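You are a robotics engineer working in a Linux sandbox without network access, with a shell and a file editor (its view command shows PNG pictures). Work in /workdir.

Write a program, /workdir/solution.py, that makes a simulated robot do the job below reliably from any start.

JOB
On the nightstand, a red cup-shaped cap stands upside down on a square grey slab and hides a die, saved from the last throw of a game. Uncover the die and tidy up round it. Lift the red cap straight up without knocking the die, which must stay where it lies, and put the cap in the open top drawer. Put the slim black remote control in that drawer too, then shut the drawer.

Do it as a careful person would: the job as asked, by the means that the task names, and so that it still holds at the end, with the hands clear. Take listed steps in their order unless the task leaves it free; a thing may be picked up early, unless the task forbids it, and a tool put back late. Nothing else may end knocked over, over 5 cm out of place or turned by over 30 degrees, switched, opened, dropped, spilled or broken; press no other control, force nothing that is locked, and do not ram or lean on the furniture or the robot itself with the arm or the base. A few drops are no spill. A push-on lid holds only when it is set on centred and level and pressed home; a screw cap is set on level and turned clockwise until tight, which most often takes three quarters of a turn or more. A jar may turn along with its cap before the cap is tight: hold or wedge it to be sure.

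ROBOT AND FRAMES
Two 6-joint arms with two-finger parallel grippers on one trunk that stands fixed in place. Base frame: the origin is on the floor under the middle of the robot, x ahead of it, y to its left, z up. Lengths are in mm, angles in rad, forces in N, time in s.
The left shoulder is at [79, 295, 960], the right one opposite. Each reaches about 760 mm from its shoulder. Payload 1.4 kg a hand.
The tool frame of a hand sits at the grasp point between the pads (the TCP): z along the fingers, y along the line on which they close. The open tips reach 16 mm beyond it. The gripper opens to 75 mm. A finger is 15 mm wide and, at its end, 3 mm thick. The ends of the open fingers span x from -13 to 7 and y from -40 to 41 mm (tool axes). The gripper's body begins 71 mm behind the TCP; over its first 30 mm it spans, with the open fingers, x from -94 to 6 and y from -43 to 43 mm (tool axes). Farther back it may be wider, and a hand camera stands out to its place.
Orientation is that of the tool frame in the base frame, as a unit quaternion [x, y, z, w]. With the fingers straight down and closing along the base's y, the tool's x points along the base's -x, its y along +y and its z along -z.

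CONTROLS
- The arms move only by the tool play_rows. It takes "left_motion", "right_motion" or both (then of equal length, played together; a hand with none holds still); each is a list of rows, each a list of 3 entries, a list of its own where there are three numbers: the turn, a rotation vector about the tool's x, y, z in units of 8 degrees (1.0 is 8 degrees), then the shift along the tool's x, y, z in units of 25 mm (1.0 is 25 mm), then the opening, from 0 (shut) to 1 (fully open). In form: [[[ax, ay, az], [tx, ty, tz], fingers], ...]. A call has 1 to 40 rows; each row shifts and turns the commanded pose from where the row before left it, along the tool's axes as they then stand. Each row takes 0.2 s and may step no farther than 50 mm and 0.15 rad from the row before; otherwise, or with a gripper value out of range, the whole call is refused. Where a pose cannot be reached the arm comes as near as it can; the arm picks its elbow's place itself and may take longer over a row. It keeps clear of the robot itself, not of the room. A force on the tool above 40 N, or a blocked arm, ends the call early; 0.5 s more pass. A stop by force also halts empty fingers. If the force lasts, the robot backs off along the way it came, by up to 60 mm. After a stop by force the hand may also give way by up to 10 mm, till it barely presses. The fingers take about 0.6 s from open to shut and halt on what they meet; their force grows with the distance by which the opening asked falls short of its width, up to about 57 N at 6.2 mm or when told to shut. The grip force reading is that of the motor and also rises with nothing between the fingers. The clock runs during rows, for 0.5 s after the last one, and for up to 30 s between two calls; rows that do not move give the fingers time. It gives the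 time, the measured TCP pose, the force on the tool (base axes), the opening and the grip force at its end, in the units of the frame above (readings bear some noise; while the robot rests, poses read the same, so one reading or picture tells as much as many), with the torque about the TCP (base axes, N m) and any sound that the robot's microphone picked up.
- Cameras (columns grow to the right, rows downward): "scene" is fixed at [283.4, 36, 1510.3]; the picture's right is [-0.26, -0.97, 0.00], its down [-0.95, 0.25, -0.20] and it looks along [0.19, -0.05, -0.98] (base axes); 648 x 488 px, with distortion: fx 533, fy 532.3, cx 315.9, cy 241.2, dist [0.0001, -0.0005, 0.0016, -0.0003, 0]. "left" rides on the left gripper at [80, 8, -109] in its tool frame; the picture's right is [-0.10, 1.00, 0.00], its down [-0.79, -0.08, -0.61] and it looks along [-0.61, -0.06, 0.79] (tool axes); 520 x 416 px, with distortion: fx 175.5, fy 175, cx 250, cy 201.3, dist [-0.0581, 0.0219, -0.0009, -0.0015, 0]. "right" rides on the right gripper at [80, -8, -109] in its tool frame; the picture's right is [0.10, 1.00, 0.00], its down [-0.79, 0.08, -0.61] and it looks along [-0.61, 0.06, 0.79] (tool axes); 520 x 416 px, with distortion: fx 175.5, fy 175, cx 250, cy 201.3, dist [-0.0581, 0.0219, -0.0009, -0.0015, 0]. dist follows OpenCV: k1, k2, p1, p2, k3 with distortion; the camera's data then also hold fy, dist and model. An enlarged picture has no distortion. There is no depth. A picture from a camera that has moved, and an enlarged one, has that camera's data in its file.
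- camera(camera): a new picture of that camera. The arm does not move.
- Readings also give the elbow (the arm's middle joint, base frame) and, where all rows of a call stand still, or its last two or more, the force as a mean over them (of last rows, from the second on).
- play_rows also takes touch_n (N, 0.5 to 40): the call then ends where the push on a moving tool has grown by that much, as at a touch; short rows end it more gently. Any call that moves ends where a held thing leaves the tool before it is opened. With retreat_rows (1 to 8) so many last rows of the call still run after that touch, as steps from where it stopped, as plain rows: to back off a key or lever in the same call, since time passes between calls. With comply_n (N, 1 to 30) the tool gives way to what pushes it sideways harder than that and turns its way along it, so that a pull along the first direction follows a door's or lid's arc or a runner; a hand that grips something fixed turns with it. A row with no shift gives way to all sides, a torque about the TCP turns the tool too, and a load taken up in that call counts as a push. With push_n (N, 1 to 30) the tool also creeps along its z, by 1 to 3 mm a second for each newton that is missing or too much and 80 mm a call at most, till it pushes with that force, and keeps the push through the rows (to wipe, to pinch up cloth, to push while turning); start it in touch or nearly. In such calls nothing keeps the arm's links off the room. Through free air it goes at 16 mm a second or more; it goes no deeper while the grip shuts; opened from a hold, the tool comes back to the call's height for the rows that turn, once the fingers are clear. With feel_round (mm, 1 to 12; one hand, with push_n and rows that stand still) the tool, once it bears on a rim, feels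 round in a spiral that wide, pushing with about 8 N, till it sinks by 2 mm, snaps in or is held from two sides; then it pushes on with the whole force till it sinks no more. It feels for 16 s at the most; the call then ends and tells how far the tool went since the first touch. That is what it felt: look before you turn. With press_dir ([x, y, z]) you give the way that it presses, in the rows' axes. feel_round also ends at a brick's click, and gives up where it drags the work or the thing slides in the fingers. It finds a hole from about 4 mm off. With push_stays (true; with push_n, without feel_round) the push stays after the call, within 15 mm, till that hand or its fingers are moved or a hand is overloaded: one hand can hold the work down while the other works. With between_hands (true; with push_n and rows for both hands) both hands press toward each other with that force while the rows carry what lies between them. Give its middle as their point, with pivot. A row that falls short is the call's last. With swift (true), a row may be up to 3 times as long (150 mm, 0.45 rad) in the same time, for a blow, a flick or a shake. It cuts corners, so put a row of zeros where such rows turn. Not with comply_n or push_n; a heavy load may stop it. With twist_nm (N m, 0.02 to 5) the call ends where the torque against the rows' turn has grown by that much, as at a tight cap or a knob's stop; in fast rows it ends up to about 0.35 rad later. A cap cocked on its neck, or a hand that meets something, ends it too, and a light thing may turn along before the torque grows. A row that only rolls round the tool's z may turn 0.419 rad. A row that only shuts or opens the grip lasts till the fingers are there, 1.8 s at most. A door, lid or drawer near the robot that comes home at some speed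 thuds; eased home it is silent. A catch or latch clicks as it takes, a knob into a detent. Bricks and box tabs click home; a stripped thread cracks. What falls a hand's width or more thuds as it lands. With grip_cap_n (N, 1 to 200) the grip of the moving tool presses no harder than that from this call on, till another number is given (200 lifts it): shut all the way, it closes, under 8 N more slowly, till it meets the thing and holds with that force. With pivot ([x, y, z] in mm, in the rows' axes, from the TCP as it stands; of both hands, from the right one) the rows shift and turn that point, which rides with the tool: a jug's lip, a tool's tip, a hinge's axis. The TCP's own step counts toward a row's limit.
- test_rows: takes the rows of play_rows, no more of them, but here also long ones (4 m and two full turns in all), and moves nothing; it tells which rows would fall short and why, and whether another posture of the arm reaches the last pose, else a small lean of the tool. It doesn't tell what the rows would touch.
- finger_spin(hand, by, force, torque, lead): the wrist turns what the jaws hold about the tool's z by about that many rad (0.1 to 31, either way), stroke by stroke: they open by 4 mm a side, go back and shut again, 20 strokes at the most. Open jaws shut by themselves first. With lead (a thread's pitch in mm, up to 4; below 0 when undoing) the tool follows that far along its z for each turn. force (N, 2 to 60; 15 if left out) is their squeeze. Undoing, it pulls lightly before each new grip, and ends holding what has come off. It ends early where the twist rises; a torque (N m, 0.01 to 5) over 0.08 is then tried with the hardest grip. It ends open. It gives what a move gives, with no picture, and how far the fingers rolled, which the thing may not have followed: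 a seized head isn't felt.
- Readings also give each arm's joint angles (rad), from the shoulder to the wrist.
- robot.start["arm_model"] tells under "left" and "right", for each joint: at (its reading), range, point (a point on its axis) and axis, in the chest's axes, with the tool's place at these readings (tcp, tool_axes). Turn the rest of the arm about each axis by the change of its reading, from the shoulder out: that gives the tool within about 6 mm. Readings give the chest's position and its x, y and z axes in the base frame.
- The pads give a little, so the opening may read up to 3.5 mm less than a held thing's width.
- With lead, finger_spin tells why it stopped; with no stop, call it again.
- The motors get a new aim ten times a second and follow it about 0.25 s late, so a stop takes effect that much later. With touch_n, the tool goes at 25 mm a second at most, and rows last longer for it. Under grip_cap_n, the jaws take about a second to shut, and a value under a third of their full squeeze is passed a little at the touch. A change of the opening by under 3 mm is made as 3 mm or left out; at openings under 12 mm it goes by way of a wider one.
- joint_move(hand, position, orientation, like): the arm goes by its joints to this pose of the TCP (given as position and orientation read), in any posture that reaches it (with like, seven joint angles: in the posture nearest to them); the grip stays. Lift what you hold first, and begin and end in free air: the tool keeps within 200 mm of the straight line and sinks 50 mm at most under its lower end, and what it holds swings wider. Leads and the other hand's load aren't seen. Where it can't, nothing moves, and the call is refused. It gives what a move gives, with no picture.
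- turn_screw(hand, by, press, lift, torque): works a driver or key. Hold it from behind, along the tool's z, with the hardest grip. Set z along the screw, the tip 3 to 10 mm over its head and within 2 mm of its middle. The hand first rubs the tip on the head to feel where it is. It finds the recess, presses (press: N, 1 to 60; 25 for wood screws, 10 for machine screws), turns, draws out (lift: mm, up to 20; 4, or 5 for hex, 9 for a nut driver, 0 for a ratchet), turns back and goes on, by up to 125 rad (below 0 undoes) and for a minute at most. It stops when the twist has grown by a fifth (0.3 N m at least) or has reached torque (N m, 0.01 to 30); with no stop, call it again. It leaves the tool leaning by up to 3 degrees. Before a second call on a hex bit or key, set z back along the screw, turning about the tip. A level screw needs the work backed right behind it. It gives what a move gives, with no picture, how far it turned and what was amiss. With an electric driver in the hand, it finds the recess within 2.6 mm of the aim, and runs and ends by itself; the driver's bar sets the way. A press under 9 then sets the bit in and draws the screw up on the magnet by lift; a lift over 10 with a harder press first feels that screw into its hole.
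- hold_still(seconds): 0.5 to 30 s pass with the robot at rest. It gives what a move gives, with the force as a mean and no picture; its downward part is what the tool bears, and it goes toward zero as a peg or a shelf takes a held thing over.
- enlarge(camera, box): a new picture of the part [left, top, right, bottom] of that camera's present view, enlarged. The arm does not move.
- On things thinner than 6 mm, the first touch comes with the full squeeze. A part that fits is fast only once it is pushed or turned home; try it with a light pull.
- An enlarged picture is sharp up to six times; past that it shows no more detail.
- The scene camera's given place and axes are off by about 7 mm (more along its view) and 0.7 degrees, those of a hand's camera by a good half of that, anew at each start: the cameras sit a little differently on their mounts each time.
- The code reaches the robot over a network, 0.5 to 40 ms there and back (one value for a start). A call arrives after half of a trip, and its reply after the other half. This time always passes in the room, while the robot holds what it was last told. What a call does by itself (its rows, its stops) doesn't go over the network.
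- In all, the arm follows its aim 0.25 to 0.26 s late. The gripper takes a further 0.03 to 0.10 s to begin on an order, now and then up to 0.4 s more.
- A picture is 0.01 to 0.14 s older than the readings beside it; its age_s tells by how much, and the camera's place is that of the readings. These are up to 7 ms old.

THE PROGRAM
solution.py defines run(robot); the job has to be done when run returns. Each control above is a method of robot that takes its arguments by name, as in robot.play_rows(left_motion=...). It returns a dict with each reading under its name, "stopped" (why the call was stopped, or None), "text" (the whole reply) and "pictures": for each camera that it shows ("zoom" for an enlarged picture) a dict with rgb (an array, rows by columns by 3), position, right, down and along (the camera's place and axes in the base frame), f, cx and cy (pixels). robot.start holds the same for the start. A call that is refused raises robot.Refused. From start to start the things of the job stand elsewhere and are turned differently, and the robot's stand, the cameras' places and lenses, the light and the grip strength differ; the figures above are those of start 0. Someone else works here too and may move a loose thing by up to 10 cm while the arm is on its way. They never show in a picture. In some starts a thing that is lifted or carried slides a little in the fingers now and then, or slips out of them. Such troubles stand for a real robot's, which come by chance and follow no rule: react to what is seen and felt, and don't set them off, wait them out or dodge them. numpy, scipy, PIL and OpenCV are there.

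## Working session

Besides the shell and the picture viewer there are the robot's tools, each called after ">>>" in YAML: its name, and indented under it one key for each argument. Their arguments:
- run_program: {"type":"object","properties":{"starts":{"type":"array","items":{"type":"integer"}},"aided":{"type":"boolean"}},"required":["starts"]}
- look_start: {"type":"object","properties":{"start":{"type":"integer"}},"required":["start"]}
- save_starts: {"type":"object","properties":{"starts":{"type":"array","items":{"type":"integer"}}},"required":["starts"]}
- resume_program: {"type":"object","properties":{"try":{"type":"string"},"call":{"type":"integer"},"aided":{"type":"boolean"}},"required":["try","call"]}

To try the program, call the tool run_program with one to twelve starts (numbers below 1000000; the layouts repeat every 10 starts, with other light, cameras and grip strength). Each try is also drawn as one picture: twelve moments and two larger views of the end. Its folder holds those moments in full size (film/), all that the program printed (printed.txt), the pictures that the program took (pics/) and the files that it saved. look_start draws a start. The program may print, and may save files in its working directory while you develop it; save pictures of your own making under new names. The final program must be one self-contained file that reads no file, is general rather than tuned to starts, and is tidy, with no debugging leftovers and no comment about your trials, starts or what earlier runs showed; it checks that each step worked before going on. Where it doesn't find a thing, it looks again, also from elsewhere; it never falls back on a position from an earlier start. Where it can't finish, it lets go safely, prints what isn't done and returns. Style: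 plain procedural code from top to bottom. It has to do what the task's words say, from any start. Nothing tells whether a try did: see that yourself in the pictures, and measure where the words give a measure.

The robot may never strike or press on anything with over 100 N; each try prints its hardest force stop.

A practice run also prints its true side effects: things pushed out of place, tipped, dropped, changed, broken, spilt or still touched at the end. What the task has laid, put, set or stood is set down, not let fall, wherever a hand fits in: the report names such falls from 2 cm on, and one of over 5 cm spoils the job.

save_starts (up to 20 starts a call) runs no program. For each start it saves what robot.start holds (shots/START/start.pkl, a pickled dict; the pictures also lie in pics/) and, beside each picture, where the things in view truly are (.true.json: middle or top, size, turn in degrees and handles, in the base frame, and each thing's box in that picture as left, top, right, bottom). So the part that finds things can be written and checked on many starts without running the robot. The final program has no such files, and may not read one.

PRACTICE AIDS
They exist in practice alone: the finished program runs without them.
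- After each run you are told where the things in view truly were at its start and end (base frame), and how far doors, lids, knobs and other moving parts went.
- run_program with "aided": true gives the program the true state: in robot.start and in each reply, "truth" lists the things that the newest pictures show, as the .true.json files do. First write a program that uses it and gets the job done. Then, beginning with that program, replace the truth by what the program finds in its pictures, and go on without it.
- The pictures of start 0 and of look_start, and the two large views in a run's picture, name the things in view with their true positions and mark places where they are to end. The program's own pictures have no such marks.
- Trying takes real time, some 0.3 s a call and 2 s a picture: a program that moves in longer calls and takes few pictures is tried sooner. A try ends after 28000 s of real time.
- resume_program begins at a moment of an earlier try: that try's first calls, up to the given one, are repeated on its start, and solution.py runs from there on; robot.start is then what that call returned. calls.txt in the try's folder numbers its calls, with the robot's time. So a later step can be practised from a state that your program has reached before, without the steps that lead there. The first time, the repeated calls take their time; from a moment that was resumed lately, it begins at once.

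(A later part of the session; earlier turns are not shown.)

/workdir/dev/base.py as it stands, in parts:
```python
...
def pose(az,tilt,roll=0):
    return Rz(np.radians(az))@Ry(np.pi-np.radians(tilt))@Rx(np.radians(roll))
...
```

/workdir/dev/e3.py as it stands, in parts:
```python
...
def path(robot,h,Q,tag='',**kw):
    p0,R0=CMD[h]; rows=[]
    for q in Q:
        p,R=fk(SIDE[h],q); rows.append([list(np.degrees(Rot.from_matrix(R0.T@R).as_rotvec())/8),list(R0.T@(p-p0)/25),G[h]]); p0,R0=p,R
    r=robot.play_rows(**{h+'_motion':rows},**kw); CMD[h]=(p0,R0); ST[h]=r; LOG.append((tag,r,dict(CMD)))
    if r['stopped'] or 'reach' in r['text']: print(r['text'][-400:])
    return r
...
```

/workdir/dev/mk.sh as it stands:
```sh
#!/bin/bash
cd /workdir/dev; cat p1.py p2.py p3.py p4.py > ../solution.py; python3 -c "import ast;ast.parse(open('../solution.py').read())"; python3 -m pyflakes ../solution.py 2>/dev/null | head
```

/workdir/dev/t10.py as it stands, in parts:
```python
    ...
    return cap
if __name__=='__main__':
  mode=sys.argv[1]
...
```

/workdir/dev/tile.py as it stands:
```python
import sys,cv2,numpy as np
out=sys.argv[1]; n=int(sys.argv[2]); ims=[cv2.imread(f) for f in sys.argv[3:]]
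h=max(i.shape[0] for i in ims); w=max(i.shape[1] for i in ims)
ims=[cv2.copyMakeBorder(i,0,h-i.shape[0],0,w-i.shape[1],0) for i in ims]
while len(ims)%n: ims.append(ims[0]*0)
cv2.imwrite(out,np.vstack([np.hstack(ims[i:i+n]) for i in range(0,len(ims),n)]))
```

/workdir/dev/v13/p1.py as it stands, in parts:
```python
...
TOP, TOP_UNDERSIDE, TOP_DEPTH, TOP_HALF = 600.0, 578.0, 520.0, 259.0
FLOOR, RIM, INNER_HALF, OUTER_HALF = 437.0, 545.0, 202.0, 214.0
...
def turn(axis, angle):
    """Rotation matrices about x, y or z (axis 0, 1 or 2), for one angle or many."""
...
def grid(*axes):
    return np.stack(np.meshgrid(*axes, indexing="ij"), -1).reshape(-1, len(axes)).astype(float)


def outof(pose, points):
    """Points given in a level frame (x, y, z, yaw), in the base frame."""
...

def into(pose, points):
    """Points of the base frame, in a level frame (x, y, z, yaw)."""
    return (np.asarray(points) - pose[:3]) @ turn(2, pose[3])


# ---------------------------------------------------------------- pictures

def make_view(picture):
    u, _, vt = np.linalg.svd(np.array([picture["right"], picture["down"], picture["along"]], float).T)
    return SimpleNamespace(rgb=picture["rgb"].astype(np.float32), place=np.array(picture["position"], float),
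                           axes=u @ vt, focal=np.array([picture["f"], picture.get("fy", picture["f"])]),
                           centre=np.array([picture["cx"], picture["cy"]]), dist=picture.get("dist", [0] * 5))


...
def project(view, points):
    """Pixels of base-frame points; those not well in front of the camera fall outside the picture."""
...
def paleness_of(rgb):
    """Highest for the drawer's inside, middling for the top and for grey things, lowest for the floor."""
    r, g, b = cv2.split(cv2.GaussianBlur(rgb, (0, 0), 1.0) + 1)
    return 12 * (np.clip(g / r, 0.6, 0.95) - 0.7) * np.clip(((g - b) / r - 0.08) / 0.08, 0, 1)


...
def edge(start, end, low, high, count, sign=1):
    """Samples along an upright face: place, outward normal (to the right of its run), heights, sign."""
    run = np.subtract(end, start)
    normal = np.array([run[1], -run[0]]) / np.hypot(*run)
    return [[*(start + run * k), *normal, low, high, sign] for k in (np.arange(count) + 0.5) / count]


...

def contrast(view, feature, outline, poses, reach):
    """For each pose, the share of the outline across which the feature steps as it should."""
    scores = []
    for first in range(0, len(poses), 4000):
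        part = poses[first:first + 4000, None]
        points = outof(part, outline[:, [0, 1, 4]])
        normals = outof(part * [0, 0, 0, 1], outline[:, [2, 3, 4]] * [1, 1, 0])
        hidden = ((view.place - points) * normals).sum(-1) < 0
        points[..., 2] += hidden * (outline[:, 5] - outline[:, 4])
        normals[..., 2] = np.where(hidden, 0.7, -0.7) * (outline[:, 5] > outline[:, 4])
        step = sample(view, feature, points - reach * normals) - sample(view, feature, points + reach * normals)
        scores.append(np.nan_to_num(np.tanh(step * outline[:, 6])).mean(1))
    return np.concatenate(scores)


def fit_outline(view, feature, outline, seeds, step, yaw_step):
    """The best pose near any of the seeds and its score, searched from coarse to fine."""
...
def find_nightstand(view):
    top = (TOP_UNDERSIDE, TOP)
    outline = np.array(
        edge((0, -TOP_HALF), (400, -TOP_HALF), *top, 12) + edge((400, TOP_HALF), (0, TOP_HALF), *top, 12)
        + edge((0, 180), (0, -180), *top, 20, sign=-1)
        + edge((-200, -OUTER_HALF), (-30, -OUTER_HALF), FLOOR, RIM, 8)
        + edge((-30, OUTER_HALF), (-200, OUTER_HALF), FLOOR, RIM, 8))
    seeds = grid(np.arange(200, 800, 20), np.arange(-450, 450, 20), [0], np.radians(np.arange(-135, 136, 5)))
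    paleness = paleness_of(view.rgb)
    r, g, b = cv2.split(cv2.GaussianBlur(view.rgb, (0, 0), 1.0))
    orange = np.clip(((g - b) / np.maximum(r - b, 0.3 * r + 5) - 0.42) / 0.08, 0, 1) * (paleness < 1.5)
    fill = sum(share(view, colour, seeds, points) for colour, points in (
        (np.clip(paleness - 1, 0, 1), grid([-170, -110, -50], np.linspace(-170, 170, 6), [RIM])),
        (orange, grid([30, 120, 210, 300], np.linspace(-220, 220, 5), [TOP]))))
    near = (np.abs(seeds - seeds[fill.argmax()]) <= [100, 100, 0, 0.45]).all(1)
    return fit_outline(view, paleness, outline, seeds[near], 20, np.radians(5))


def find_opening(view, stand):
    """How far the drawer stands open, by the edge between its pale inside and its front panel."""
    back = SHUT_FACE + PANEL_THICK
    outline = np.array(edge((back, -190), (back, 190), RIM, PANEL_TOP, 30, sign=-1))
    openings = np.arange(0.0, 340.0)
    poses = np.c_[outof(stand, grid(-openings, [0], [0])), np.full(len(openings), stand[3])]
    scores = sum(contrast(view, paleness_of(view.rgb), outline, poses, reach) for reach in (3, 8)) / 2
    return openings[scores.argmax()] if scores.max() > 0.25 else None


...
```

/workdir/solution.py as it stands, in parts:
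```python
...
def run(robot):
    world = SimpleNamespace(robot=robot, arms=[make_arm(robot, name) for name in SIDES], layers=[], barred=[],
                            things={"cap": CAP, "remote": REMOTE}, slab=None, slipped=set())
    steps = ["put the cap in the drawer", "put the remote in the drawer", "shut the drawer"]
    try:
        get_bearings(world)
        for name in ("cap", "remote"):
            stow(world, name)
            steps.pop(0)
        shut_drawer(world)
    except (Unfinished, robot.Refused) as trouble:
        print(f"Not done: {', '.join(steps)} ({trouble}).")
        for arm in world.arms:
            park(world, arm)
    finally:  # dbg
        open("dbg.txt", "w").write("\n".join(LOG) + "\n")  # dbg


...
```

```bash
cd /workdir && head -30 runs/022_start28/dbg.txt | cut -c1-170; sed -n 156,182p runs/022_start28/dbg.txt | cut -c1-150; ls runs/022_start28/pics | head -20
```

```text
stand [531.0, -45.4] 90.65 0.40 opening 270.00
parking left [280.0, 300.0, 900.0] hidden 0.00 0.00 room 113.16
travel left path 0 room 20
parking right [280.0, -300.0, 900.0] hidden 0.00 0.00 room 113.16
travel right path 0 room 20
stand [530.1, -58.3] 89.65 0.48 opening 257.00
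survey opening 258.00
travel left path 0 room 20
mount left [-1.2, -0.6, 0.4] 0.74
look left (150, 176) surprise [-3.2, -8.3, -7.3] [2.3, 4.2, 0.0] shift [15.6, -15.0, -1.4] offs [-0.3, 0.5, 0.3, 3.9, -0.6, -0.2]
travel left path 0 room 20
travel right path 0 room 20
mount right [1.4, -8.0, -4.0] 0.52
look right (144, 161) surprise [-3.7, -20.0, -0.2] [-0.7, -1.3, 2.8] shift [-8.4, -17.5, -0.8] offs [-0.1, -0.1, 0.1, -0.5, 0.5, -3.1]
travel right path 0 room 20
find cap [149.7, 177.8, 600.0] yaw 0.00 score 0.91
find cap [148.1, 172.8, 618.0] yaw 0.00 score 0.90
slab [148.2, 174.4, 600.0] 0.87
survey opening 258.00
find cap [149.9, 178.1, 600.0] yaw 0.00 score 0.91
find cap [148.1, 172.9, 618.0] yaw 0.00 score 0.90
find remote [265.8, 61.3, 600.0] yaw 93.91 score 0.90
plan cap risk 1.54 right d 0.00 tilt 44.00 final [-138.0, 20.0, 437.0]
   uvz [148.1, 172.9, 618.0] head 60.00 roll 0.00 reach 140.19 room 23.62
   uvz [-138.0, 20.0, 437.0] head 319.65 roll 0.00 reach 40.70 room 18.35
travel right path 0 room 20
look right (65, 75) surprise [2.5, -2.3, -0.1] [-0.3, -0.2, 0.3] shift [-5.5, -18.0, 0.2] offs [-0.1, -0.1, 0.4, -0.6, 0.6, -3.5]
find cap [147.7, 172.7, 618.0] yaw 0.00 score 0.91
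   moved by [0.2, -0.4] 0.00
look right (51, 62) surprise [0.6, -0.8, 0.3] [-0.0, -0.0, 0.2] shift [-4.8, -18.2, 0.9] offs [-0.1, -0.1, 0.5, -0.7, 0.5, -3.6]
slab [148.1, 174.3, 600.0] 0.91
survey opening 258.00
find remote [-103.9, 120.6, 437.0] yaw 44.54 score 0.72
stroke right 0.00 from 258.00 to 0.00 uvz [6.6, 191.0, 456.3] z [6.8, -1.8, -7.1] room 32.00
travel right path 0 room 20
   push left 261.95 off [4.1, -4.3] F 5.81 0.00 False
   push left 233.65 off [1.9, -6.1] F 5.90 0.00 False
   push left 204.47 off [2.5, -6.5] F 5.50 0.00 False
   push left 175.69 off [2.3, -6.0] F 6.30 0.00 False
   push left 147.35 off [1.2, -5.4] F 5.60 0.00 False
   push left 117.81 off [2.2, -5.3] F 6.40 0.00 False
   push left 87.79 off [2.4, -5.0] F 4.90 0.00 False
   push left 58.87 off [2.6, -4.6] F 4.71 0.00 False
   push left 29.55 off [3.1, -4.2] F 5.40 0.00 False
   push left 25.16 off [4.3, -4.8] F 5.69 0.00 False
   push left 18.34 off [4.2, -4.5] F 4.90 0.00 False
   push left 12.27 off [4.3, -4.0] F 5.79 0.00 False
   push left 6.62 off [4.3, -4.0] F 5.59 0.00 False
SOUND 388.00 heard: thud
   push left -6.45 off [8.4, -0.9] F 2.10 0.00 True
   push left -14.69 off [9.1, 1.7] F 2.30 0.00 True
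   push left -15.43 off [8.6, 1.0] F 6.40 5.26 True
   push left -16.22 off [9.5, -1.7] F 8.80 10.47 True
   push left -16.84 off [9.7, -4.6] F 10.61 15.85 True
travel right path 0 room 20
opening felt 0.00 seen 27.00
000_left.json
000_left.png
000_right.json
000_right.png
000_scene.json
000_scene.png
007_scene.json
007_scene.png
008_zoom.json
008_zoom.png
009_zoom.json
009_zoom.png
012_zoom.json
012_zoom.png
013_left.json
013_left.png
019_zoom.json
019_zoom.png
020_right.json
020_right.png
```

```bash
cd /workdir && dev/mk.sh; cat dev/base.py; cat > dev/w1.py <<'EOF'
import sys, json, glob, numpy as np, cv2
sys.path.insert(0,'/workdir')
exec(open('/workdir/dev/p1.py').read())
def load(p):
    d=json.load(open(p.replace('.png','.json'))); d['rgb']=cv2.imread(p)[...,::-1].copy(); return d
if __name__=='__main__':
    p=sys.argv[1]
    v=make_view(load(p))
    stand,score=find_nightstand(v); print(stand,score,find_opening(v,stand))
    im=cv2.resize(v.rgb[...,::-1].astype(np.uint8),None,fx=2,fy=2,interpolation=cv2.INTER_CUBIC)
    pal=cv2.resize(np.clip(paleness_of(v.rgb)*80+40,0,255).astype(np.uint8),None,fx=2,fy=2)
    pal=cv2.cvtColor(pal,cv2.COLOR_GRAY2BGR)
    for pts in (grid([0],np.arange(-259,260,20),[TOP]),grid(np.arange(0,400,20),[-259,259],[TOP]),grid(np.arange(-200,0,20),[-214,214],[RIM])):
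        for q in project(v,outof(stand,pts)):
            for I in (im,pal): cv2.circle(I,tuple(int(round(2*x+.5)) for x in q),1,(255,0,0),-1)
    cv2.imwrite('/workdir/dev/a.png',np.hstack([im[:,250:1050],pal[:,250:1050]]))
EOF
python3 dev/w1.py runs/022_start28/pics/007_scene.png
```

```text
import pickle, numpy as np
from scipy.spatial.transform import Rotation as Rot
np.set_printoptions(precision=2,suppress=True,linewidth=170)
def Rx(a): c,s=np.cos(a),np.sin(a); return np.array([[1,0,0],[0,c,-s],[0,s,c]])
def Ry(a): c,s=np.cos(a),np.sin(a); return np.array([[c,0,s],[0,1,0],[-s,0,c]])
def Rz(a): c,s=np.cos(a),np.sin(a); return np.array([[c,-s,0],[s,c,0],[0,0,1]])
def pose(az,tilt,roll=0):
    return Rz(np.radians(az))@Ry(np.pi-np.radians(tilt))@Rx(np.radians(roll))
LOG=[]; CMD={}; G={'left':1.0,'right':1.0}
def rd(r,h): return np.array(r[h+'_position']),Rot.from_quat(r[h+'_orientation']).as_matrix()
def init(robot):
    LOG.append(('start',robot.start,None))
    for h in('left','right'): CMD[h]=rd(robot.start,h)
def go(robot,h,p,R,g=None,step=25,tag='',still=2,**kw):
    p0,R0=CMD[h]; p=np.array(p,float)
    if g is not None: G[h]=g
    w=Rot.from_matrix(R0.T@R).as_rotvec()
    n=int(max(1,np.ceil(np.linalg.norm(p-p0)/step),np.ceil(np.linalg.norm(w)/0.1)))
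    rows=[];Rc=R0
    for i in range(n):
        rows.append([list(np.degrees(w/n)/8),list(Rc.T@(p-p0)/n/25),G[h]]); Rc=Rc@Rot.from_rotvec(w/n).as_matrix()
    rows+=[[[0,0,0],[0,0,0],G[h]]]*still
    for i in range(0,len(rows),40): r=robot.play_rows(**{h+'_motion':rows[i:i+40]},**kw)
    CMD[h]=(p,R); pm,Rm=rd(r,h)
    print(tag,h,'t',r['t'],'cmd',p,'err',pm-p,'deg',np.degrees(Rot.from_matrix(Rm@R.T).as_rotvec()),'F',r[h+'_wrist_force'],'w',r[h+'_grip_width'],r['stopped'],list(r.get('pictures',{})))
    LOG.append((tag,r,dict(CMD)))
    return r
def cam(robot,c,tag=''):
    r=robot.camera(camera=c); LOG.append(('cam:'+c+':'+tag,r,dict(CMD))); return r
def zoom(robot,c,box,tag=''):
    r=robot.enlarge(camera=c,box=[int(b) for b in box]); LOG.append(('zoom:'+c+':'+tag,r,dict(CMD))); return r
def save(): pickle.dump(LOG,open('log.pkl','wb'))
[530.14707214 -58.33984819   0.           1.56473671] 0.4841394120818611 257.0
```

View /workdir/dev/a.png

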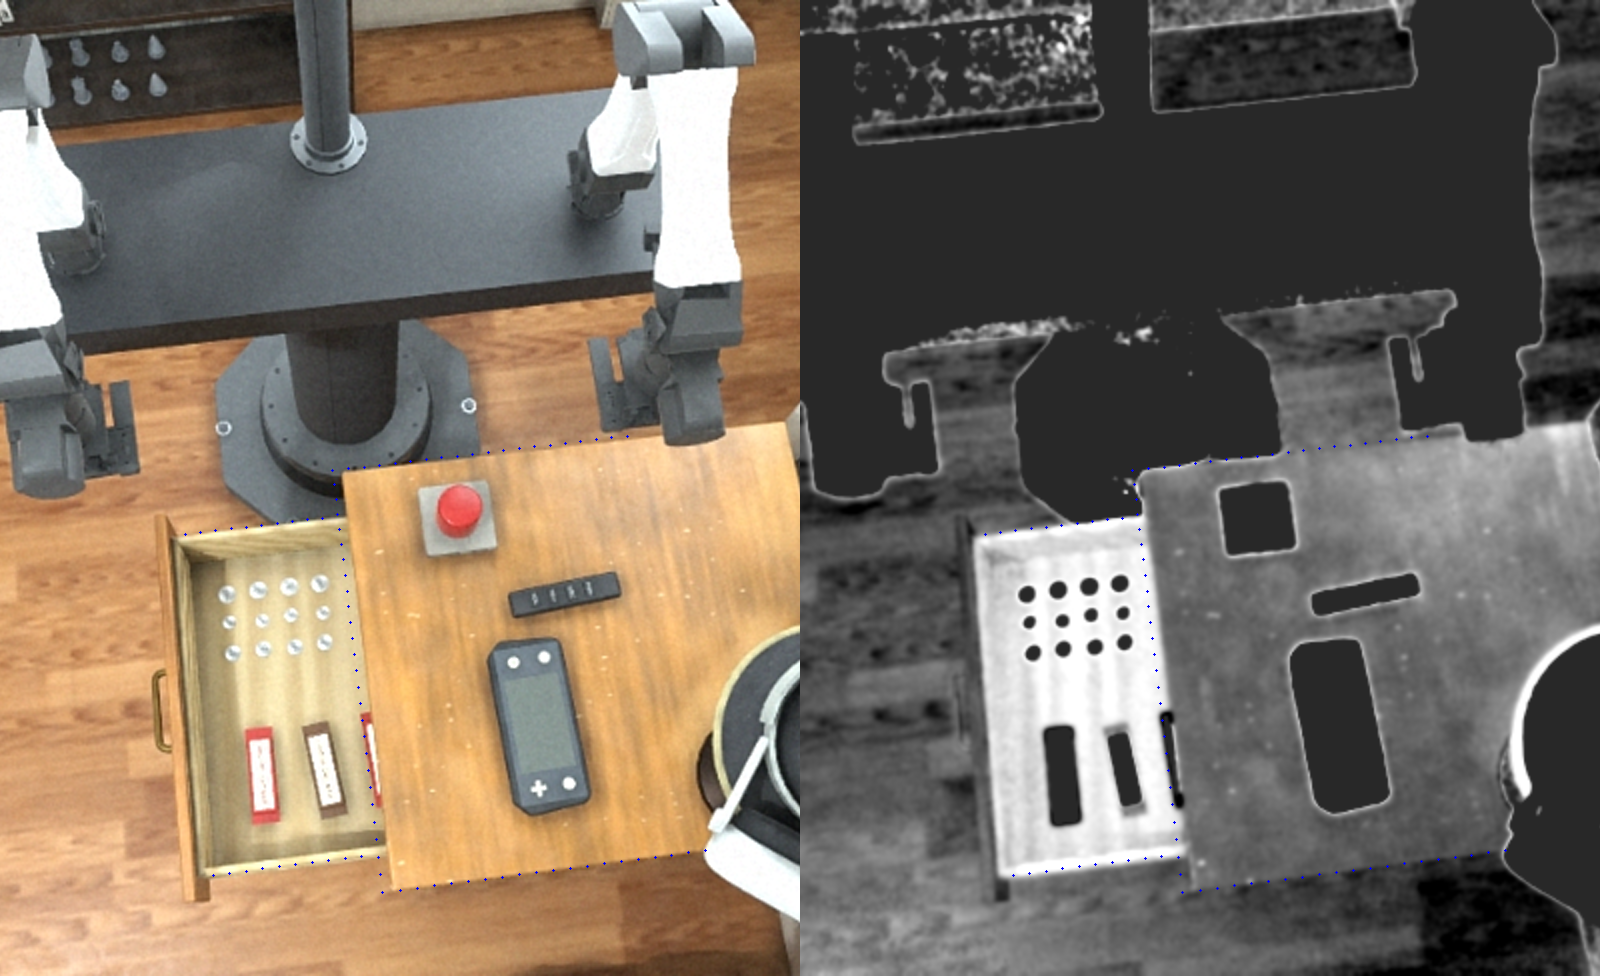

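```bash
cd /workdir && cat > dev/w2.py <<'EOF'
import sys; sys.argv=sys.argv[:1]+sys.argv[1:]
__name__='x'
exec(open('/workdir/dev/w1.py').read())
v=make_view(load(sys.argv[1]))
stand,score=find_nightstand(v)
top=(TOP_UNDERSIDE,TOP)
parts={'sides':np.array(edge((0, -TOP_HALF), (400, -TOP_HALF), *top, 12) + edge((400, TOP_HALF), (0, TOP_HALF), *top, 12)),
'front':np.array(edge((0, 180), (0, -180), *top, 20, sign=-1)),
'drawer':np.array(edge((-200, -OUTER_HALF), (-30, -OUTER_HALF), FLOOR, RIM, 8)+ edge((-30, OUTER_HALF), (-200, OUTER_HALF), FLOOR, RIM, 8))}
us=np.arange(-10,25,2.)
poses=np.c_[outof(stand,grid(us,[0],[0])),np.full(len(us),stand[3])]
np.set_printoptions(precision=2,suppress=True,linewidth=200)
print(us)
for r in (2.2,4,7,12):
    print(r,contrast(v,paleness_of(v.rgb),parts['front'],poses,r))
for k,o in parts.items(): print(k,contrast(v,paleness_of(v.rgb),o,poses,2.2))
EOF
python3 dev/w2.py runs/022_start28/pics/007_scene.png; ls runs/*/pics/*_scene.png | grep -v 000_ | wc -l; cat shots/28/pics/000_scene.true.json | head -c 900
```

```text
[-10.  -8.  -6.  -4.  -2.   0.   2.   4.   6.   8.  10.  12.  14.  16.  18.  20.  22.  24.]
2.2 [0.05 0.09 0.15 0.23 0.28 0.31 0.23 0.2  0.2  0.22 0.21 0.24 0.34 0.25 0.12 0.05 0.02 0.01]
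4 [0.1  0.17 0.25 0.3  0.33 0.39 0.42 0.39 0.34 0.32 0.31 0.31 0.38 0.41 0.27 0.13 0.06 0.03]
7 [0.22 0.29 0.34 0.37 0.43 0.55 0.68 0.7  0.54 0.48 0.39 0.37 0.36 0.39 0.44 0.37 0.19 0.09]
12 [0.31 0.39 0.48 0.62 0.77 0.85 0.9  0.92 0.92 0.89 0.79 0.6  0.45 0.38 0.36 0.35 0.42 0.45]
sides [0.33 0.34 0.36 0.38 0.38 0.41 0.4  0.34 0.31 0.3  0.29 0.29 0.3  0.3  0.3  0.31 0.31 0.31]
front [0.05 0.09 0.15 0.23 0.28 0.31 0.23 0.2  0.2  0.22 0.21 0.24 0.34 0.25 0.12 0.05 0.02 0.01]
drawer [0.79 0.79 0.79 0.81 0.81 0.82 0.82 0.82 0.82 0.82 0.82 0.81 0.81 0.82 0.83 0.84 0.84 0.84]
46
{"time_s": 0.0, "things": [{"name": "lid", "centre": [360.0, 110.0, 644.0], "size": [57.0, 57.0, 52.0], "yaw": 180.0, "tilt": 0, "foot_top_z": [618.0, 670.0], "box": [342, 243, 356, 260]}, {"name": "top nightstand drawer compartment", "top": [537.0, -96.0, 437.0], "size": [380.0, 280.0], "yaw": 0.0}, {"name": "television remote", "centre": [473.0, 229.0, 607.0], "size": [34.0, 140.0, 14.0], "yaw": 5.0, "tilt": 0, "foot_top_z": [600.0, 614.0], "box": [379, 286, 436, 309]}, {"name": "top nightstand drawer", "centre": [537.0, -96.0, 469.0], "handles": [[537.0, -302.0, 485.0]], "moves": "slides", "axis": [0.0, -1.0, 0.0], "now": 270.0, "shut_open": [0.0, 330.0], "box": [201, 259, 319, 451]}, {"name": "plaster model base", "centre": [360.0, 110.0, 609.0], "size": [90.0, 90.0, 18.0], "yaw": 180.0, "tilt": 0, "foot_top_z": [600.0, 618.0], "box": [334, 242, 353, 279]}, {"name": "remote quieter b
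```

```bash
cd /workdir && cat runs/022_start28/pics/007_scene.json; python3 - <<'EOF'
import cv2,numpy as np
im=cv2.imread('/workdir/dev/a.png')
a=im[440:900,280:460]; b=im[440:900,1080:1260]
z=cv2.imread('/workdir/runs/022_start28/pics/009_zoom.png')
o=cv2.resize(np.hstack([a,b]),None,fx=2,fy=2,interpolation=cv2.INTER_NEAREST)
z=cv2.resize(z,None,fx=920/z.shape[0],fy=920/z.shape[0])
cv2.imwrite('/workdir/dev/b.png',np.hstack([o,z[:920]]))
EOF
```

```text
{"position": [794.2, -60.7, 2210.7], "right": [0.1291, 0.9916, 0.0], "down": [0.9467, -0.1232, -0.2977], "along": [-0.2952, 0.0384, -0.9547], "f": 664.6, "cx": 315.9, "cy": 241.2, "fy": 663.6, "dist": [0.0001, -0.0005, 0.0016, -0.0003, 0], "model": "radial", "age_s": 0.033}
```

View /workdir/dev/b.png

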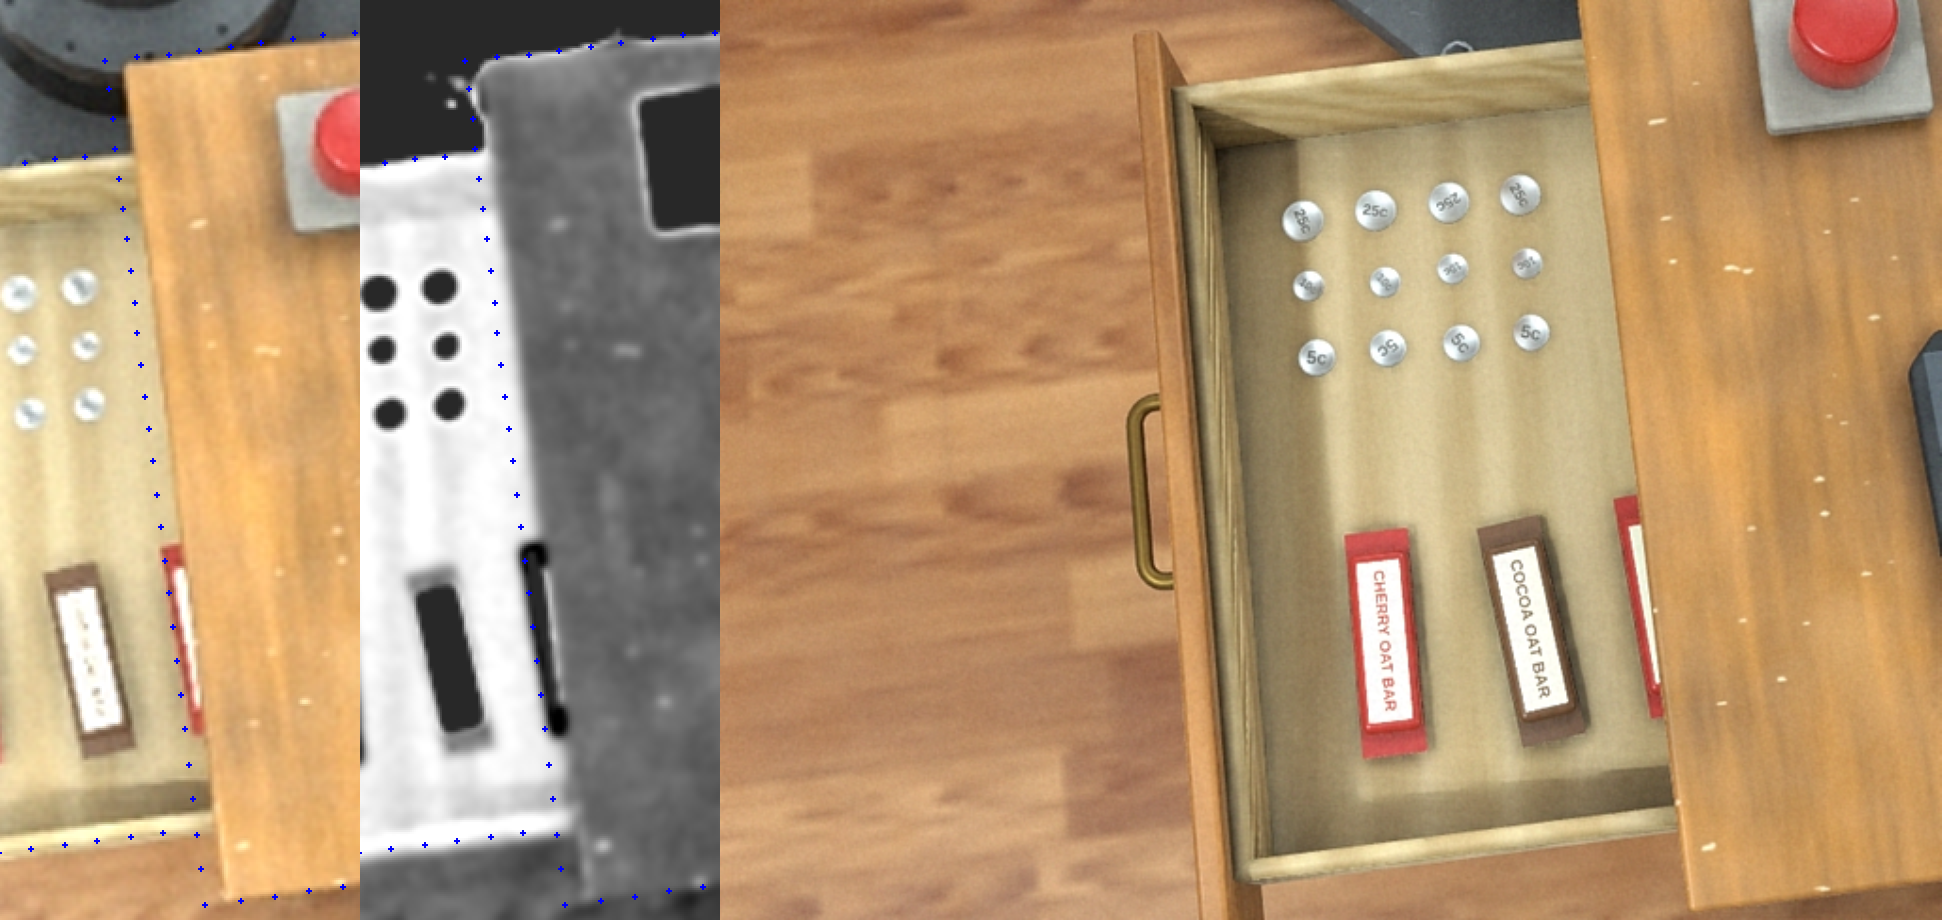

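```bash
cd /workdir && cat > dev/w3.py <<'EOF'
import sys,os,re
__name__='x'
exec(open('/workdir/dev/w1.py').read())
np.set_printoptions(precision=1,suppress=True,linewidth=200)
seen=set(); rows=[]
top=(TOP_UNDERSIDE,TOP)
for p in sorted(glob.glob('/workdir/runs/*/pics/*_scene.png'))[::-1]:
    s=int(re.search(r'start(\d+)',p).group(1))
    if '000_' in os.path.basename(p) or s in seen or not re.search(r'/0(09|1\d|2\d)_start',p): continue
    seen.add(s)
    v=make_view(load(p))
    stand,score=find_nightstand(v)
    T={t['name']:t for t in json.load(open(f'/workdir/shots/{s}/pics/000_scene.true.json'))['things']}
    pal=paleness_of(v.rgb)
    r, g, b = cv2.split(cv2.GaussianBlur(v.rgb, (0, 0), 1.0))
    orange = np.clip(((g - b) / np.maximum(r - b, 0.3 * r + 5) - 0.42) / 0.08, 0, 1) * (pal < 1.5)
    us=np.arange(-20,21,1.)
    poses=np.c_[outof(stand,grid(us,[0],[0])),np.full(len(us),stand[3])]
    front=np.array(edge((0, 200), (0, -200), *top, 40))
    a=contrast(v,orange,front,poses,4)
    inner=front*[1,1,1,1,1,1,-1]
    out=[]
    for reach in (3,5):
        st=np.array([[contrast(v,pal,inner[k:k+1],poses,reach)] for k in range(40)])[:,0]
        out.append(us[np.median(st,0).argmax()])
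    print(s,'h',int(v.place[2]),'score %.2f'%score,'open',find_opening(v,stand),'orange du',us[a.argmax()],'%.2f'%a.max(),'median du',out,flush=True)
EOF
python3 dev/w3.py
```

```text
28 h 2210 score 0.48 open 257.0 orange du 12.0 0.72 median du [np.float64(10.0), np.float64(10.0)]
26 h 1608 score 0.52 open 269.0 orange du 2.0 0.61 median du [np.float64(1.0), np.float64(1.0)]
24 h 1592 score 0.51 open 274.0 orange du -2.0 0.49 median du [np.float64(0.0), np.float64(-2.0)]
32 h 1474 score 0.77 open 270.0 orange du 11.0 0.38 median du [np.float64(0.0), np.float64(-1.0)]
27 h 1440 score 0.73 open 277.0 orange du 12.0 0.41 median du [np.float64(0.0), np.float64(-1.0)]
23 h 1509 score 0.68 open 272.0 orange du 9.0 0.29 median du [np.float64(-1.0), np.float64(-2.0)]
21 h 1593 score 0.58 open 269.0 orange du 0.0 0.61 median du [np.float64(-1.0), np.float64(-2.0)]
16 h 1664 score 0.55 open 271.0 orange du 2.0 0.33 median du [np.float64(0.0), np.float64(-2.0)]
19 h 1495 score 0.35 open 270.0 orange du 0.0 0.48 median du [np.float64(-1.0), np.float64(-2.0)]
14 h 1858 score 0.61 open 270.0 orange du 9.0 0.27 median du [np.float64(0.0), np.float64(-1.0)]
20 h 1542 score 0.52 open 275.0 orange du -5.0 0.48 median du [np.float64(0.0), np.float64(-1.0)]
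18 h 1459 score 0.38 open 272.0 orange du 2.0 0.60 median du [np.float64(1.0), np.float64(0.0)]
17 h 1478 score 0.80 open 273.0 orange du -6.0 0.43 median du [np.float64(0.0), np.float64(-1.0)]
13 h 1600 score 0.46 open 275.0 orange du -2.0 0.63 median du [np.float64(-1.0), np.float64(-3.0)]
25 h 1838 score 0.45 open 270.0 orange du 0.0 0.67 median du [np.float64(-1.0), np.float64(-1.0)]
22 h 1510 score 0.45 open 275.0 orange du -2.0 0.55 median du [np.float64(0.0), np.float64(-2.0)]
15 h 1450 score 0.42 open 270.0 orange du 5.0 0.68 median du [np.float64(1.0), np.float64(1.0)]
12 h 1481 score 0.80 open 272.0 orange du -8.0 0.43 median du [np.float64(-1.0), np.float64(-1.0)]
11 h 1586 score 0.47 open 269.0 orange du -5.0 0.58 median du [np.float64(-1.0), np.float64(-3.0)]
```

```bash
cd /workdir && python3 - <<'EOF'
p='dev/p1.py'; s=open(p).read()
s=s.replace('''def into(pose, points):
    """Points of the base frame, in a level frame (x, y, z, yaw)."""
    return (np.asarray(points) - pose[:3]) @ turn(2, pose[3])
''','''def into(pose, points):
    """Points of the base frame, in a level frame (x, y, z, yaw)."""
    return (np.asarray(points) - pose[:3]) @ turn(2, pose[3])


def slid(pose, distances):
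    """A level frame, shifted along its first axis by each of some distances."""
    return pose + np.outer(distances, [np.cos(pose[3]), np.sin(pose[3]), 0, 0])
''')
s=s.replace('def contrast(view, feature, outline, poses, reach):','def contrast(view, feature, outline, poses, reach, average=np.mean):')
s=s.replace('scores.append(np.nan_to_num(np.tanh(step * outline[:, 6])).mean(1))','scores.append(average(np.nan_to_num(np.tanh(step * outline[:, 6])), 1))')
s=s.replace('''    top = (TOP_UNDERSIDE, TOP)
    outline = np.array(
        edge((0, -TOP_HALF), (400, -TOP_HALF), *top, 12) + edge((400, TOP_HALF), (0, TOP_HALF), *top, 12)
        + edge((0, 180), (0, -180), *top, 20, sign=-1)
''','''    """The nightstand's frame and its score: roughly by the colours of top and drawer, then by their edges."""
    top = (TOP_UNDERSIDE, TOP)
    front = edge((0, 180), (0, -180), *top, 20, sign=-1)
    outline = np.array(
        front + edge((0, -TOP_HALF), (400, -TOP_HALF), *top, 12) + edge((400, TOP_HALF), (0, TOP_HALF), *top, 12)
''')
s=s.replace('''    return fit_outline(view, paleness, outline, seeds[near], 20, np.radians(5))
''','''    stand, score = fit_outline(view, paleness, outline, seeds[near], 20, np.radians(5))
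    # Things in the drawer can draw the fit off the front edge, so the greater part of that edge decides.
    stands = slid(stand, sorted(range(-15, 16), key=abs))
    return stands[contrast(view, paleness, np.array(front), stands, 3, np.median).argmax()], score
''')
s=s.replace('''    poses = np.c_[outof(stand, grid(-openings, [0], [0])), np.full(len(openings), stand[3])]
''','''    poses = slid(stand, -openings)
''')
open(p,'w').write(s)
EOF
sed -i "s/^    print(s,'h'.*/    print(s,'score %.2f'%score,'open',find_opening(v,stand),'median du',out,flush=True)/" dev/w3.py; python3 dev/w3.py | cut -c1-90; for r in runs/01[2-7]*; do echo $r; cat $r/printed.txt | head -3 | cut -c1-200; done
```

```text
28 score 0.48 open 268.0 median du [np.float64(-1.0), np.float64(-1.0)]
26 score 0.52 open 270.0 median du [np.float64(0.0), np.float64(0.0)]
24 score 0.51 open 274.0 median du [np.float64(0.0), np.float64(-2.0)]
32 score 0.77 open 270.0 median du [np.float64(0.0), np.float64(-1.0)]
27 score 0.73 open 277.0 median du [np.float64(0.0), np.float64(-1.0)]
23 score 0.68 open 272.0 median du [np.float64(-1.0), np.float64(-2.0)]
21 score 0.58 open 268.0 median du [np.float64(0.0), np.float64(-1.0)]
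16 score 0.55 open 271.0 median du [np.float64(0.0), np.float64(-2.0)]
19 score 0.35 open 270.0 median du [np.float64(-1.0), np.float64(-2.0)]
14 score 0.61 open 270.0 median du [np.float64(0.0), np.float64(-1.0)]
20 score 0.52 open 275.0 median du [np.float64(0.0), np.float64(-1.0)]
18 score 0.38 open 274.0 median du [np.float64(-1.0), np.float64(-2.0)]
17 score 0.80 open 273.0 median du [np.float64(0.0), np.float64(-1.0)]
13 score 0.46 open 274.0 median du [np.float64(0.0), np.float64(-2.0)]
25 score 0.45 open 269.0 median du [np.float64(0.0), np.float64(0.0)]
22 score 0.45 open 275.0 median du [np.float64(0.0), np.float64(-2.0)]
15 score 0.42 open 272.0 median du [np.float64(-1.0), np.float64(-1.0)]
12 score 0.80 open 272.0 median du [np.float64(-1.0), np.float64(-1.0)]
11 score 0.47 open 267.0 median du [np.float64(1.0), np.float64(-1.0)]
runs/012_start14
runs/013_start14
runs/013_start17
runs/013_start18
runs/013_start20
runs/014_start14
t: 204.8
left_position: [280.5, 299.0, 898.4]
left_orientation: [0.002, 1.0, -0.003, -0.002]
runs/015_start14
t: 220.4
right_position: [362.8, -22.8, 678.8]
right_orientation: [-0.606, 0.746, 0.197, 0.194]
runs/016_start14
0 45 200 risk [0.2 0.3] lifted True ok True ['gripped 33.20 [4.1, 3.4, 0.4]']    lower [3.3, 1.6, 4.2] held 
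1 45 40 risk [0.1 0.1] lifted True ok True ['gripped 33.50 [2.8, 2.2, -1.5]']    lower [0.4, 2.0, 0.0] held 
2 45 200 risk [0.1 0.1] lifted True ok True ['gripped 33.20 [0.8, 0.4, -1.8]']    lower [5.1, 2.7, -0.4] held
runs/017_start14
cap 0 l 0.0 31 1 1 ['gripped 54.00 [2.8, -2.1, 5.1]'] -1.9
cap 1 l 0.0 38 0 0 ['MISS [8.9, -1.9, 7.4]'] 
cap 2 l 0.0 38 0 0 ['CUT 172.40 stopped in row 1 (l', 'gripped 11.60 [22.8, 6.0, 13.1'] 
runs/017_start19
cap 0 l 0.0 31 1 1 ['gripped 53.60 [0.8, 0.8, 0.8]'] -2.9
cap 1 r 0.0 31 1 1 ['gripped 53.60 [-1.0, 0.6, -0.0'] -3.1
cap 2 r 0.0 31 1 1 ['gripped 53.60 [5.8, 2.2, 5.8]'] -3.1
```

```bash
cd /workdir && for r in runs/016_start14 runs/017_start14 runs/017_start19; do echo "== $r"; cut -c1-140 $r/printed.txt | tail -22; tail -4 $r/calls.txt | cut -c1-120; done; python3 dev/tile.py dev/a.png 3 $(ls runs/016_start14/film/* | tail -1) $(ls runs/017_start14/film/* | tail -1) $(ls runs/017_start19/film/* | tail -1)
```

```text
== runs/016_start14
2 45 200 risk [0.1 0.1] lifted True ok True ['gripped 33.20 [0.8, 0.4, -1.8]']    lower [5.1, 2.7, -0.4] held
3 0 40 risk [0. 0.] lifted True ok True ['gripped 33.50 [2.4, 0.6, -1.1]']    lower [2.0, 1.0, -0.8] held
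4 45 40 risk [0.1 0.1] lifted True ok True ['gripped 33.50 [1.4, 2.0, -1.9]']    lower [1.2, 1.0, -0.3] held
5 45 200 risk [0.1 0.1] lifted True ok True ['gripped 33.50 [2.6, 1.7, -1.6]']    lower [4.6, -0.3, -0.0] hel
6 0 40 risk [0. 0.] lifted True ok True ['gripped 33.50 [-0.2, 1.8, -1.8]']    lower [2.8, 1.5, -0.1] held
7 45 40 risk [0.1 0.1] lifted True ok True ['gripped 33.50 [3.6, 0.6, -2.0]']    lower [3.2, 1.2, 0.8] held 
8 45 200 risk [0.1 0.1] lifted True ok True ['gripped 33.20 [0.9, 0.7, -1.9]']    lower [3.4, 1.8, 0.2] held 
9 0 40 risk [0. 0.] lifted True ok True ['gripped 33.50 [4.1, 1.6, -0.4]']    lower [1.6, 2.4, -1.6] held
10 45 40 risk [0.1 0.1] lifted True ok True ['gripped 33.50 [4.3, 0.2, -1.3]']    lower [0.3, 1.7, -0.4] held
11 45 200 risk [0.1 0.1] lifted True ok True ['gripped 33.50 [1.4, 0.6, -2.4]']    lower [4.0, 2.7, 0.6] held 
12 0 40 risk [0. 0.] lifted True ok True ['gripped 33.50 [1.8, 2.0, -2.1]']    lower [2.8, 2.8, 0.8] held 
13 45 40 risk [0.1 0.1] lifted True ok True ['gripped 33.50 [1.9, 0.0, -2.0]']    lower [1.9, 0.2, 0.0] held 
14 45 200 risk [0.1 0.1] lifted False ok False ['gripped 33.50 [3.8, -0.1, -1.4]', 'CUT 955.00 stopped in row 4 (right hand)']    lower [1.2
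15 0 40 risk [0. 0.] lifted True ok True ['gripped 33.50 [6.5, -0.2, -0.6]']    lower [3.2, 2.6, -0.4] held
16 45 40 risk [0.1 0.1] lifted True ok True ['gripped 33.50 [4.6, 2.3, -0.6]']    lower [1.7, 0.3, -0.7] held
17 45 200 risk [0.1 0.1] lifted True ok True ['gripped 33.20 [0.4, 0.7, -2.6]']    lower [2.0, 1.9, 0.1] held 
18 0 40 risk [0. 0.] lifted True ok False ['gripped 33.50 [3.2, 1.1, -1.4]', 'CUT 1195.50 stopped in row 1 (right hand']    lower [-0.5, 0.9
19 45 40 risk [0.1 0.1] lifted False ok False [] 
20 45 200 risk [0.1 0.1] lifted False ok False [] 
21 0 40 risk [0. 0.] lifted False ok False [] 
22 45 40 risk [0.1 0.1] lifted False ok False [] 
23 45 200 risk [0.1 0.1] lifted False ok False [] 
895 1411.2 s camera
896 1412.7 s play_rows
897 1414.0 s play_rows
898 1415.3 s play_rows
== runs/017_start14
cap 0 l 0.0 31 1 1 ['gripped 54.00 [2.8, -2.1, 5.1]'] -1.9
cap 1 l 0.0 38 0 0 ['MISS [8.9, -1.9, 7.4]'] 
cap 2 l 0.0 38 0 0 ['CUT 172.40 stopped in row 1 (l', 'gripped 11.60 [22.8, 6.0, 13.1'] 
cap 3 l 0.0 38 1 1 ['gripped 49.10 [8.6, 2.7, 4.7]'] -0.7
cap 4 r 0.0 24 1 1 ['gripped 54.30 [-1.3, -0.1, -1.'] -1.7
cap 5 r 0.0 24 1 1 ['gripped 54.30 [-1.0, -0.0, 0.3'] -1.4
cap 6 r 0.0 24 1 1 ['gripped 54.00 [-0.8, -0.1, 1.7'] -1.4
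cap 7 r 0.0 24 1 1 ['gripped 54.00 [-1.7, -1.4, 1.2'] -2.8
cap 8 r 0.0 24 1 1 ['gripped 54.00 [1.6, -0.1, 3.4]'] -1.2
cap 9 r 0.0 24 1 1 ['gripped 54.00 [-2.0, -0.3, -3.'] -0.3
cap 10 r 0.0 24 1 1 ['gripped 53.70 [0.5, 0.5, 0.6]'] 1.7
cap 11 r 0.0 24 1 1 ['gripped 53.70 [-0.8, 1.1, 0.8]'] 0.7
cap 12 r 0.0 24 1 1 ['gripped 53.70 [1.7, -0.1, 1.6]'] 3.0
cap 13 r 0.0 24 1 1 ['gripped 53.50 [-0.1, 0.4, 1.0]'] -1.7
cap 14 r 0.0 24 1 1 ['gripped 53.70 [1.0, 0.8, 0.8]'] 10.2
cap 15 r 0.0 24 1 1 ['gripped 53.50 [-0.2, 0.8, 1.4]'] -0.8
656 933.9 s play_rows
657 935.2 s play_rows
658 936.7 s play_rows
659 938.2 s play_rows
== runs/017_start19
cap 0 l 0.0 31 1 1 ['gripped 53.60 [0.8, 0.8, 0.8]'] -2.9
cap 1 r 0.0 31 1 1 ['gripped 53.60 [-1.0, 0.6, -0.0'] -3.1
cap 2 r 0.0 31 1 1 ['gripped 53.60 [5.8, 2.2, 5.8]'] -3.1
cap 3 r 0.0 31 1 1 ['gripped 52.70 [0.7, 1.9, 3.5]'] -1.9
cap 4 r 0.0 31 1 1 ['gripped 53.40 [3.0, 1.7, 4.8]'] -2.7
cap 5 r 0.0 31 1 1 ['gripped 53.60 [-1.0, 0.9, 1.6]'] -1.5
rem 0 l 0.0 20 0 0 ['gripped 33.40 [2.8, -1.1, 0.0]', 'CUT 454.20 stopped in row 3 (l'] 0.5
rem 1 l 45.0 29 1 1 ['gripped 33.40 [3.1, -1.3, 0.4]'] 0.6
rem 2 r 56.0 44 1 1 ['gripped 33.60 [2.7, 2.8, 1.3]'] -2.1
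3 no plan
rem 4 r 45.0 44 1 1 ['gripped 33.40 [4.5, 1.1, -0.1]'] -0.9
rem 5 r 56.0 44 1 1 ['gripped 33.40 [2.1, 0.9, -0.9]'] 4.4
6 no plan
rem 7 r 45.0 44 1 1 ['gripped 33.40 [3.2, 1.5, 0.2]'] -1.2
rem 8 r 56.0 44 1 1 ['gripped 33.40 [2.2, 0.0, -1.6]'] 14.9
9 no plan
rem 10 r 45.0 44 1 1 ['gripped 33.40 [5.4, 1.4, -0.8]'] 1.3
rem 11 r 56.0 44 1 1 ['gripped 33.60 [4.4, 3.2, -0.8]'] 4.8
12 no plan
rem 13 r 45.0 44 1 1 ['gripped 33.40 [5.0, 1.0, -0.1]'] -3.3
rem 14 r 56.0 44 1 1 ['gripped 33.40 [3.1, 3.0, -2.3]'] -0.6
747 1114.5 s play_rows
748 1115.9 s play_rows
749 1117.2 s play_rows
750 1118.5 s play_rows
```

View /workdir/dev/a.png

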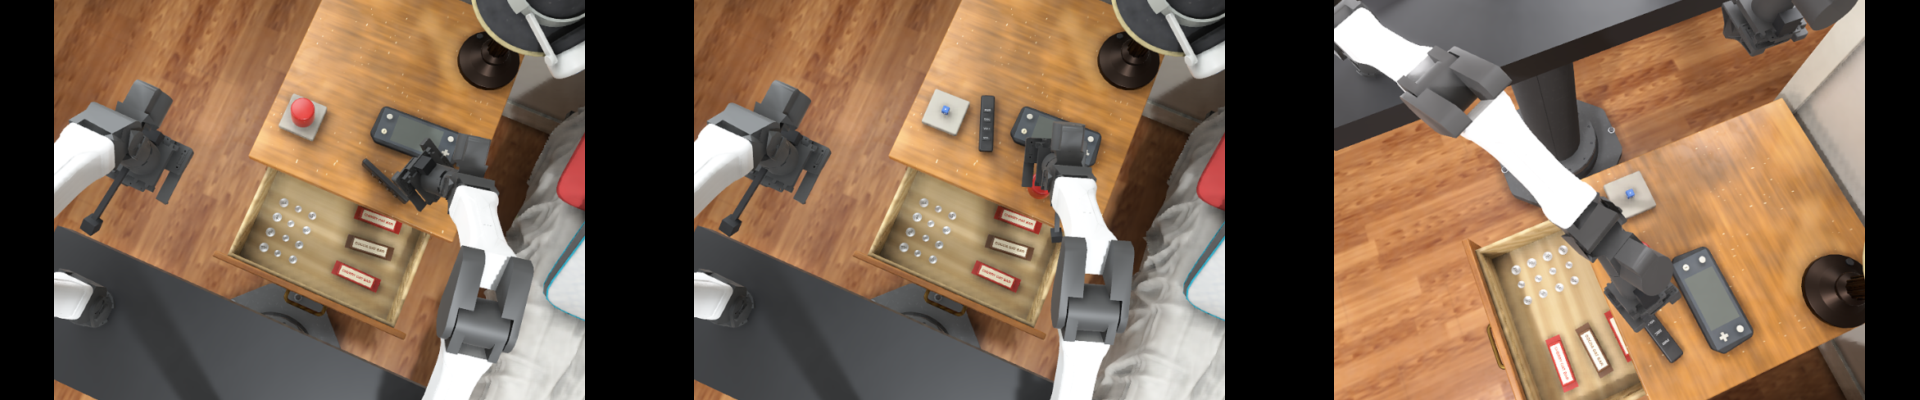

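```bash
cd /workdir && cat > dev/exp5.py <<'EOF'


_run = run
def run(robot):
    pictures = {}
    for name in ("scene", "left", "right"):
        reply = robot.camera(camera=name)
        pictures[name] = reply["pictures"][name]
    class Shim:
        start = {**reply, "pictures": pictures}
        def __getattr__(self, key):
            return getattr(robot, key)
    _run(Shim())
EOF
cat dev/p[1-4].py dev/exp5.py | sed 's/slipped=set())/slipped={"remote"})/' > solution.py; grep -n "slipped=" solution.py
```

```text
1209:                            things={"cap": CAP, "remote": REMOTE}, slab=None, slipped={"remote"})
```

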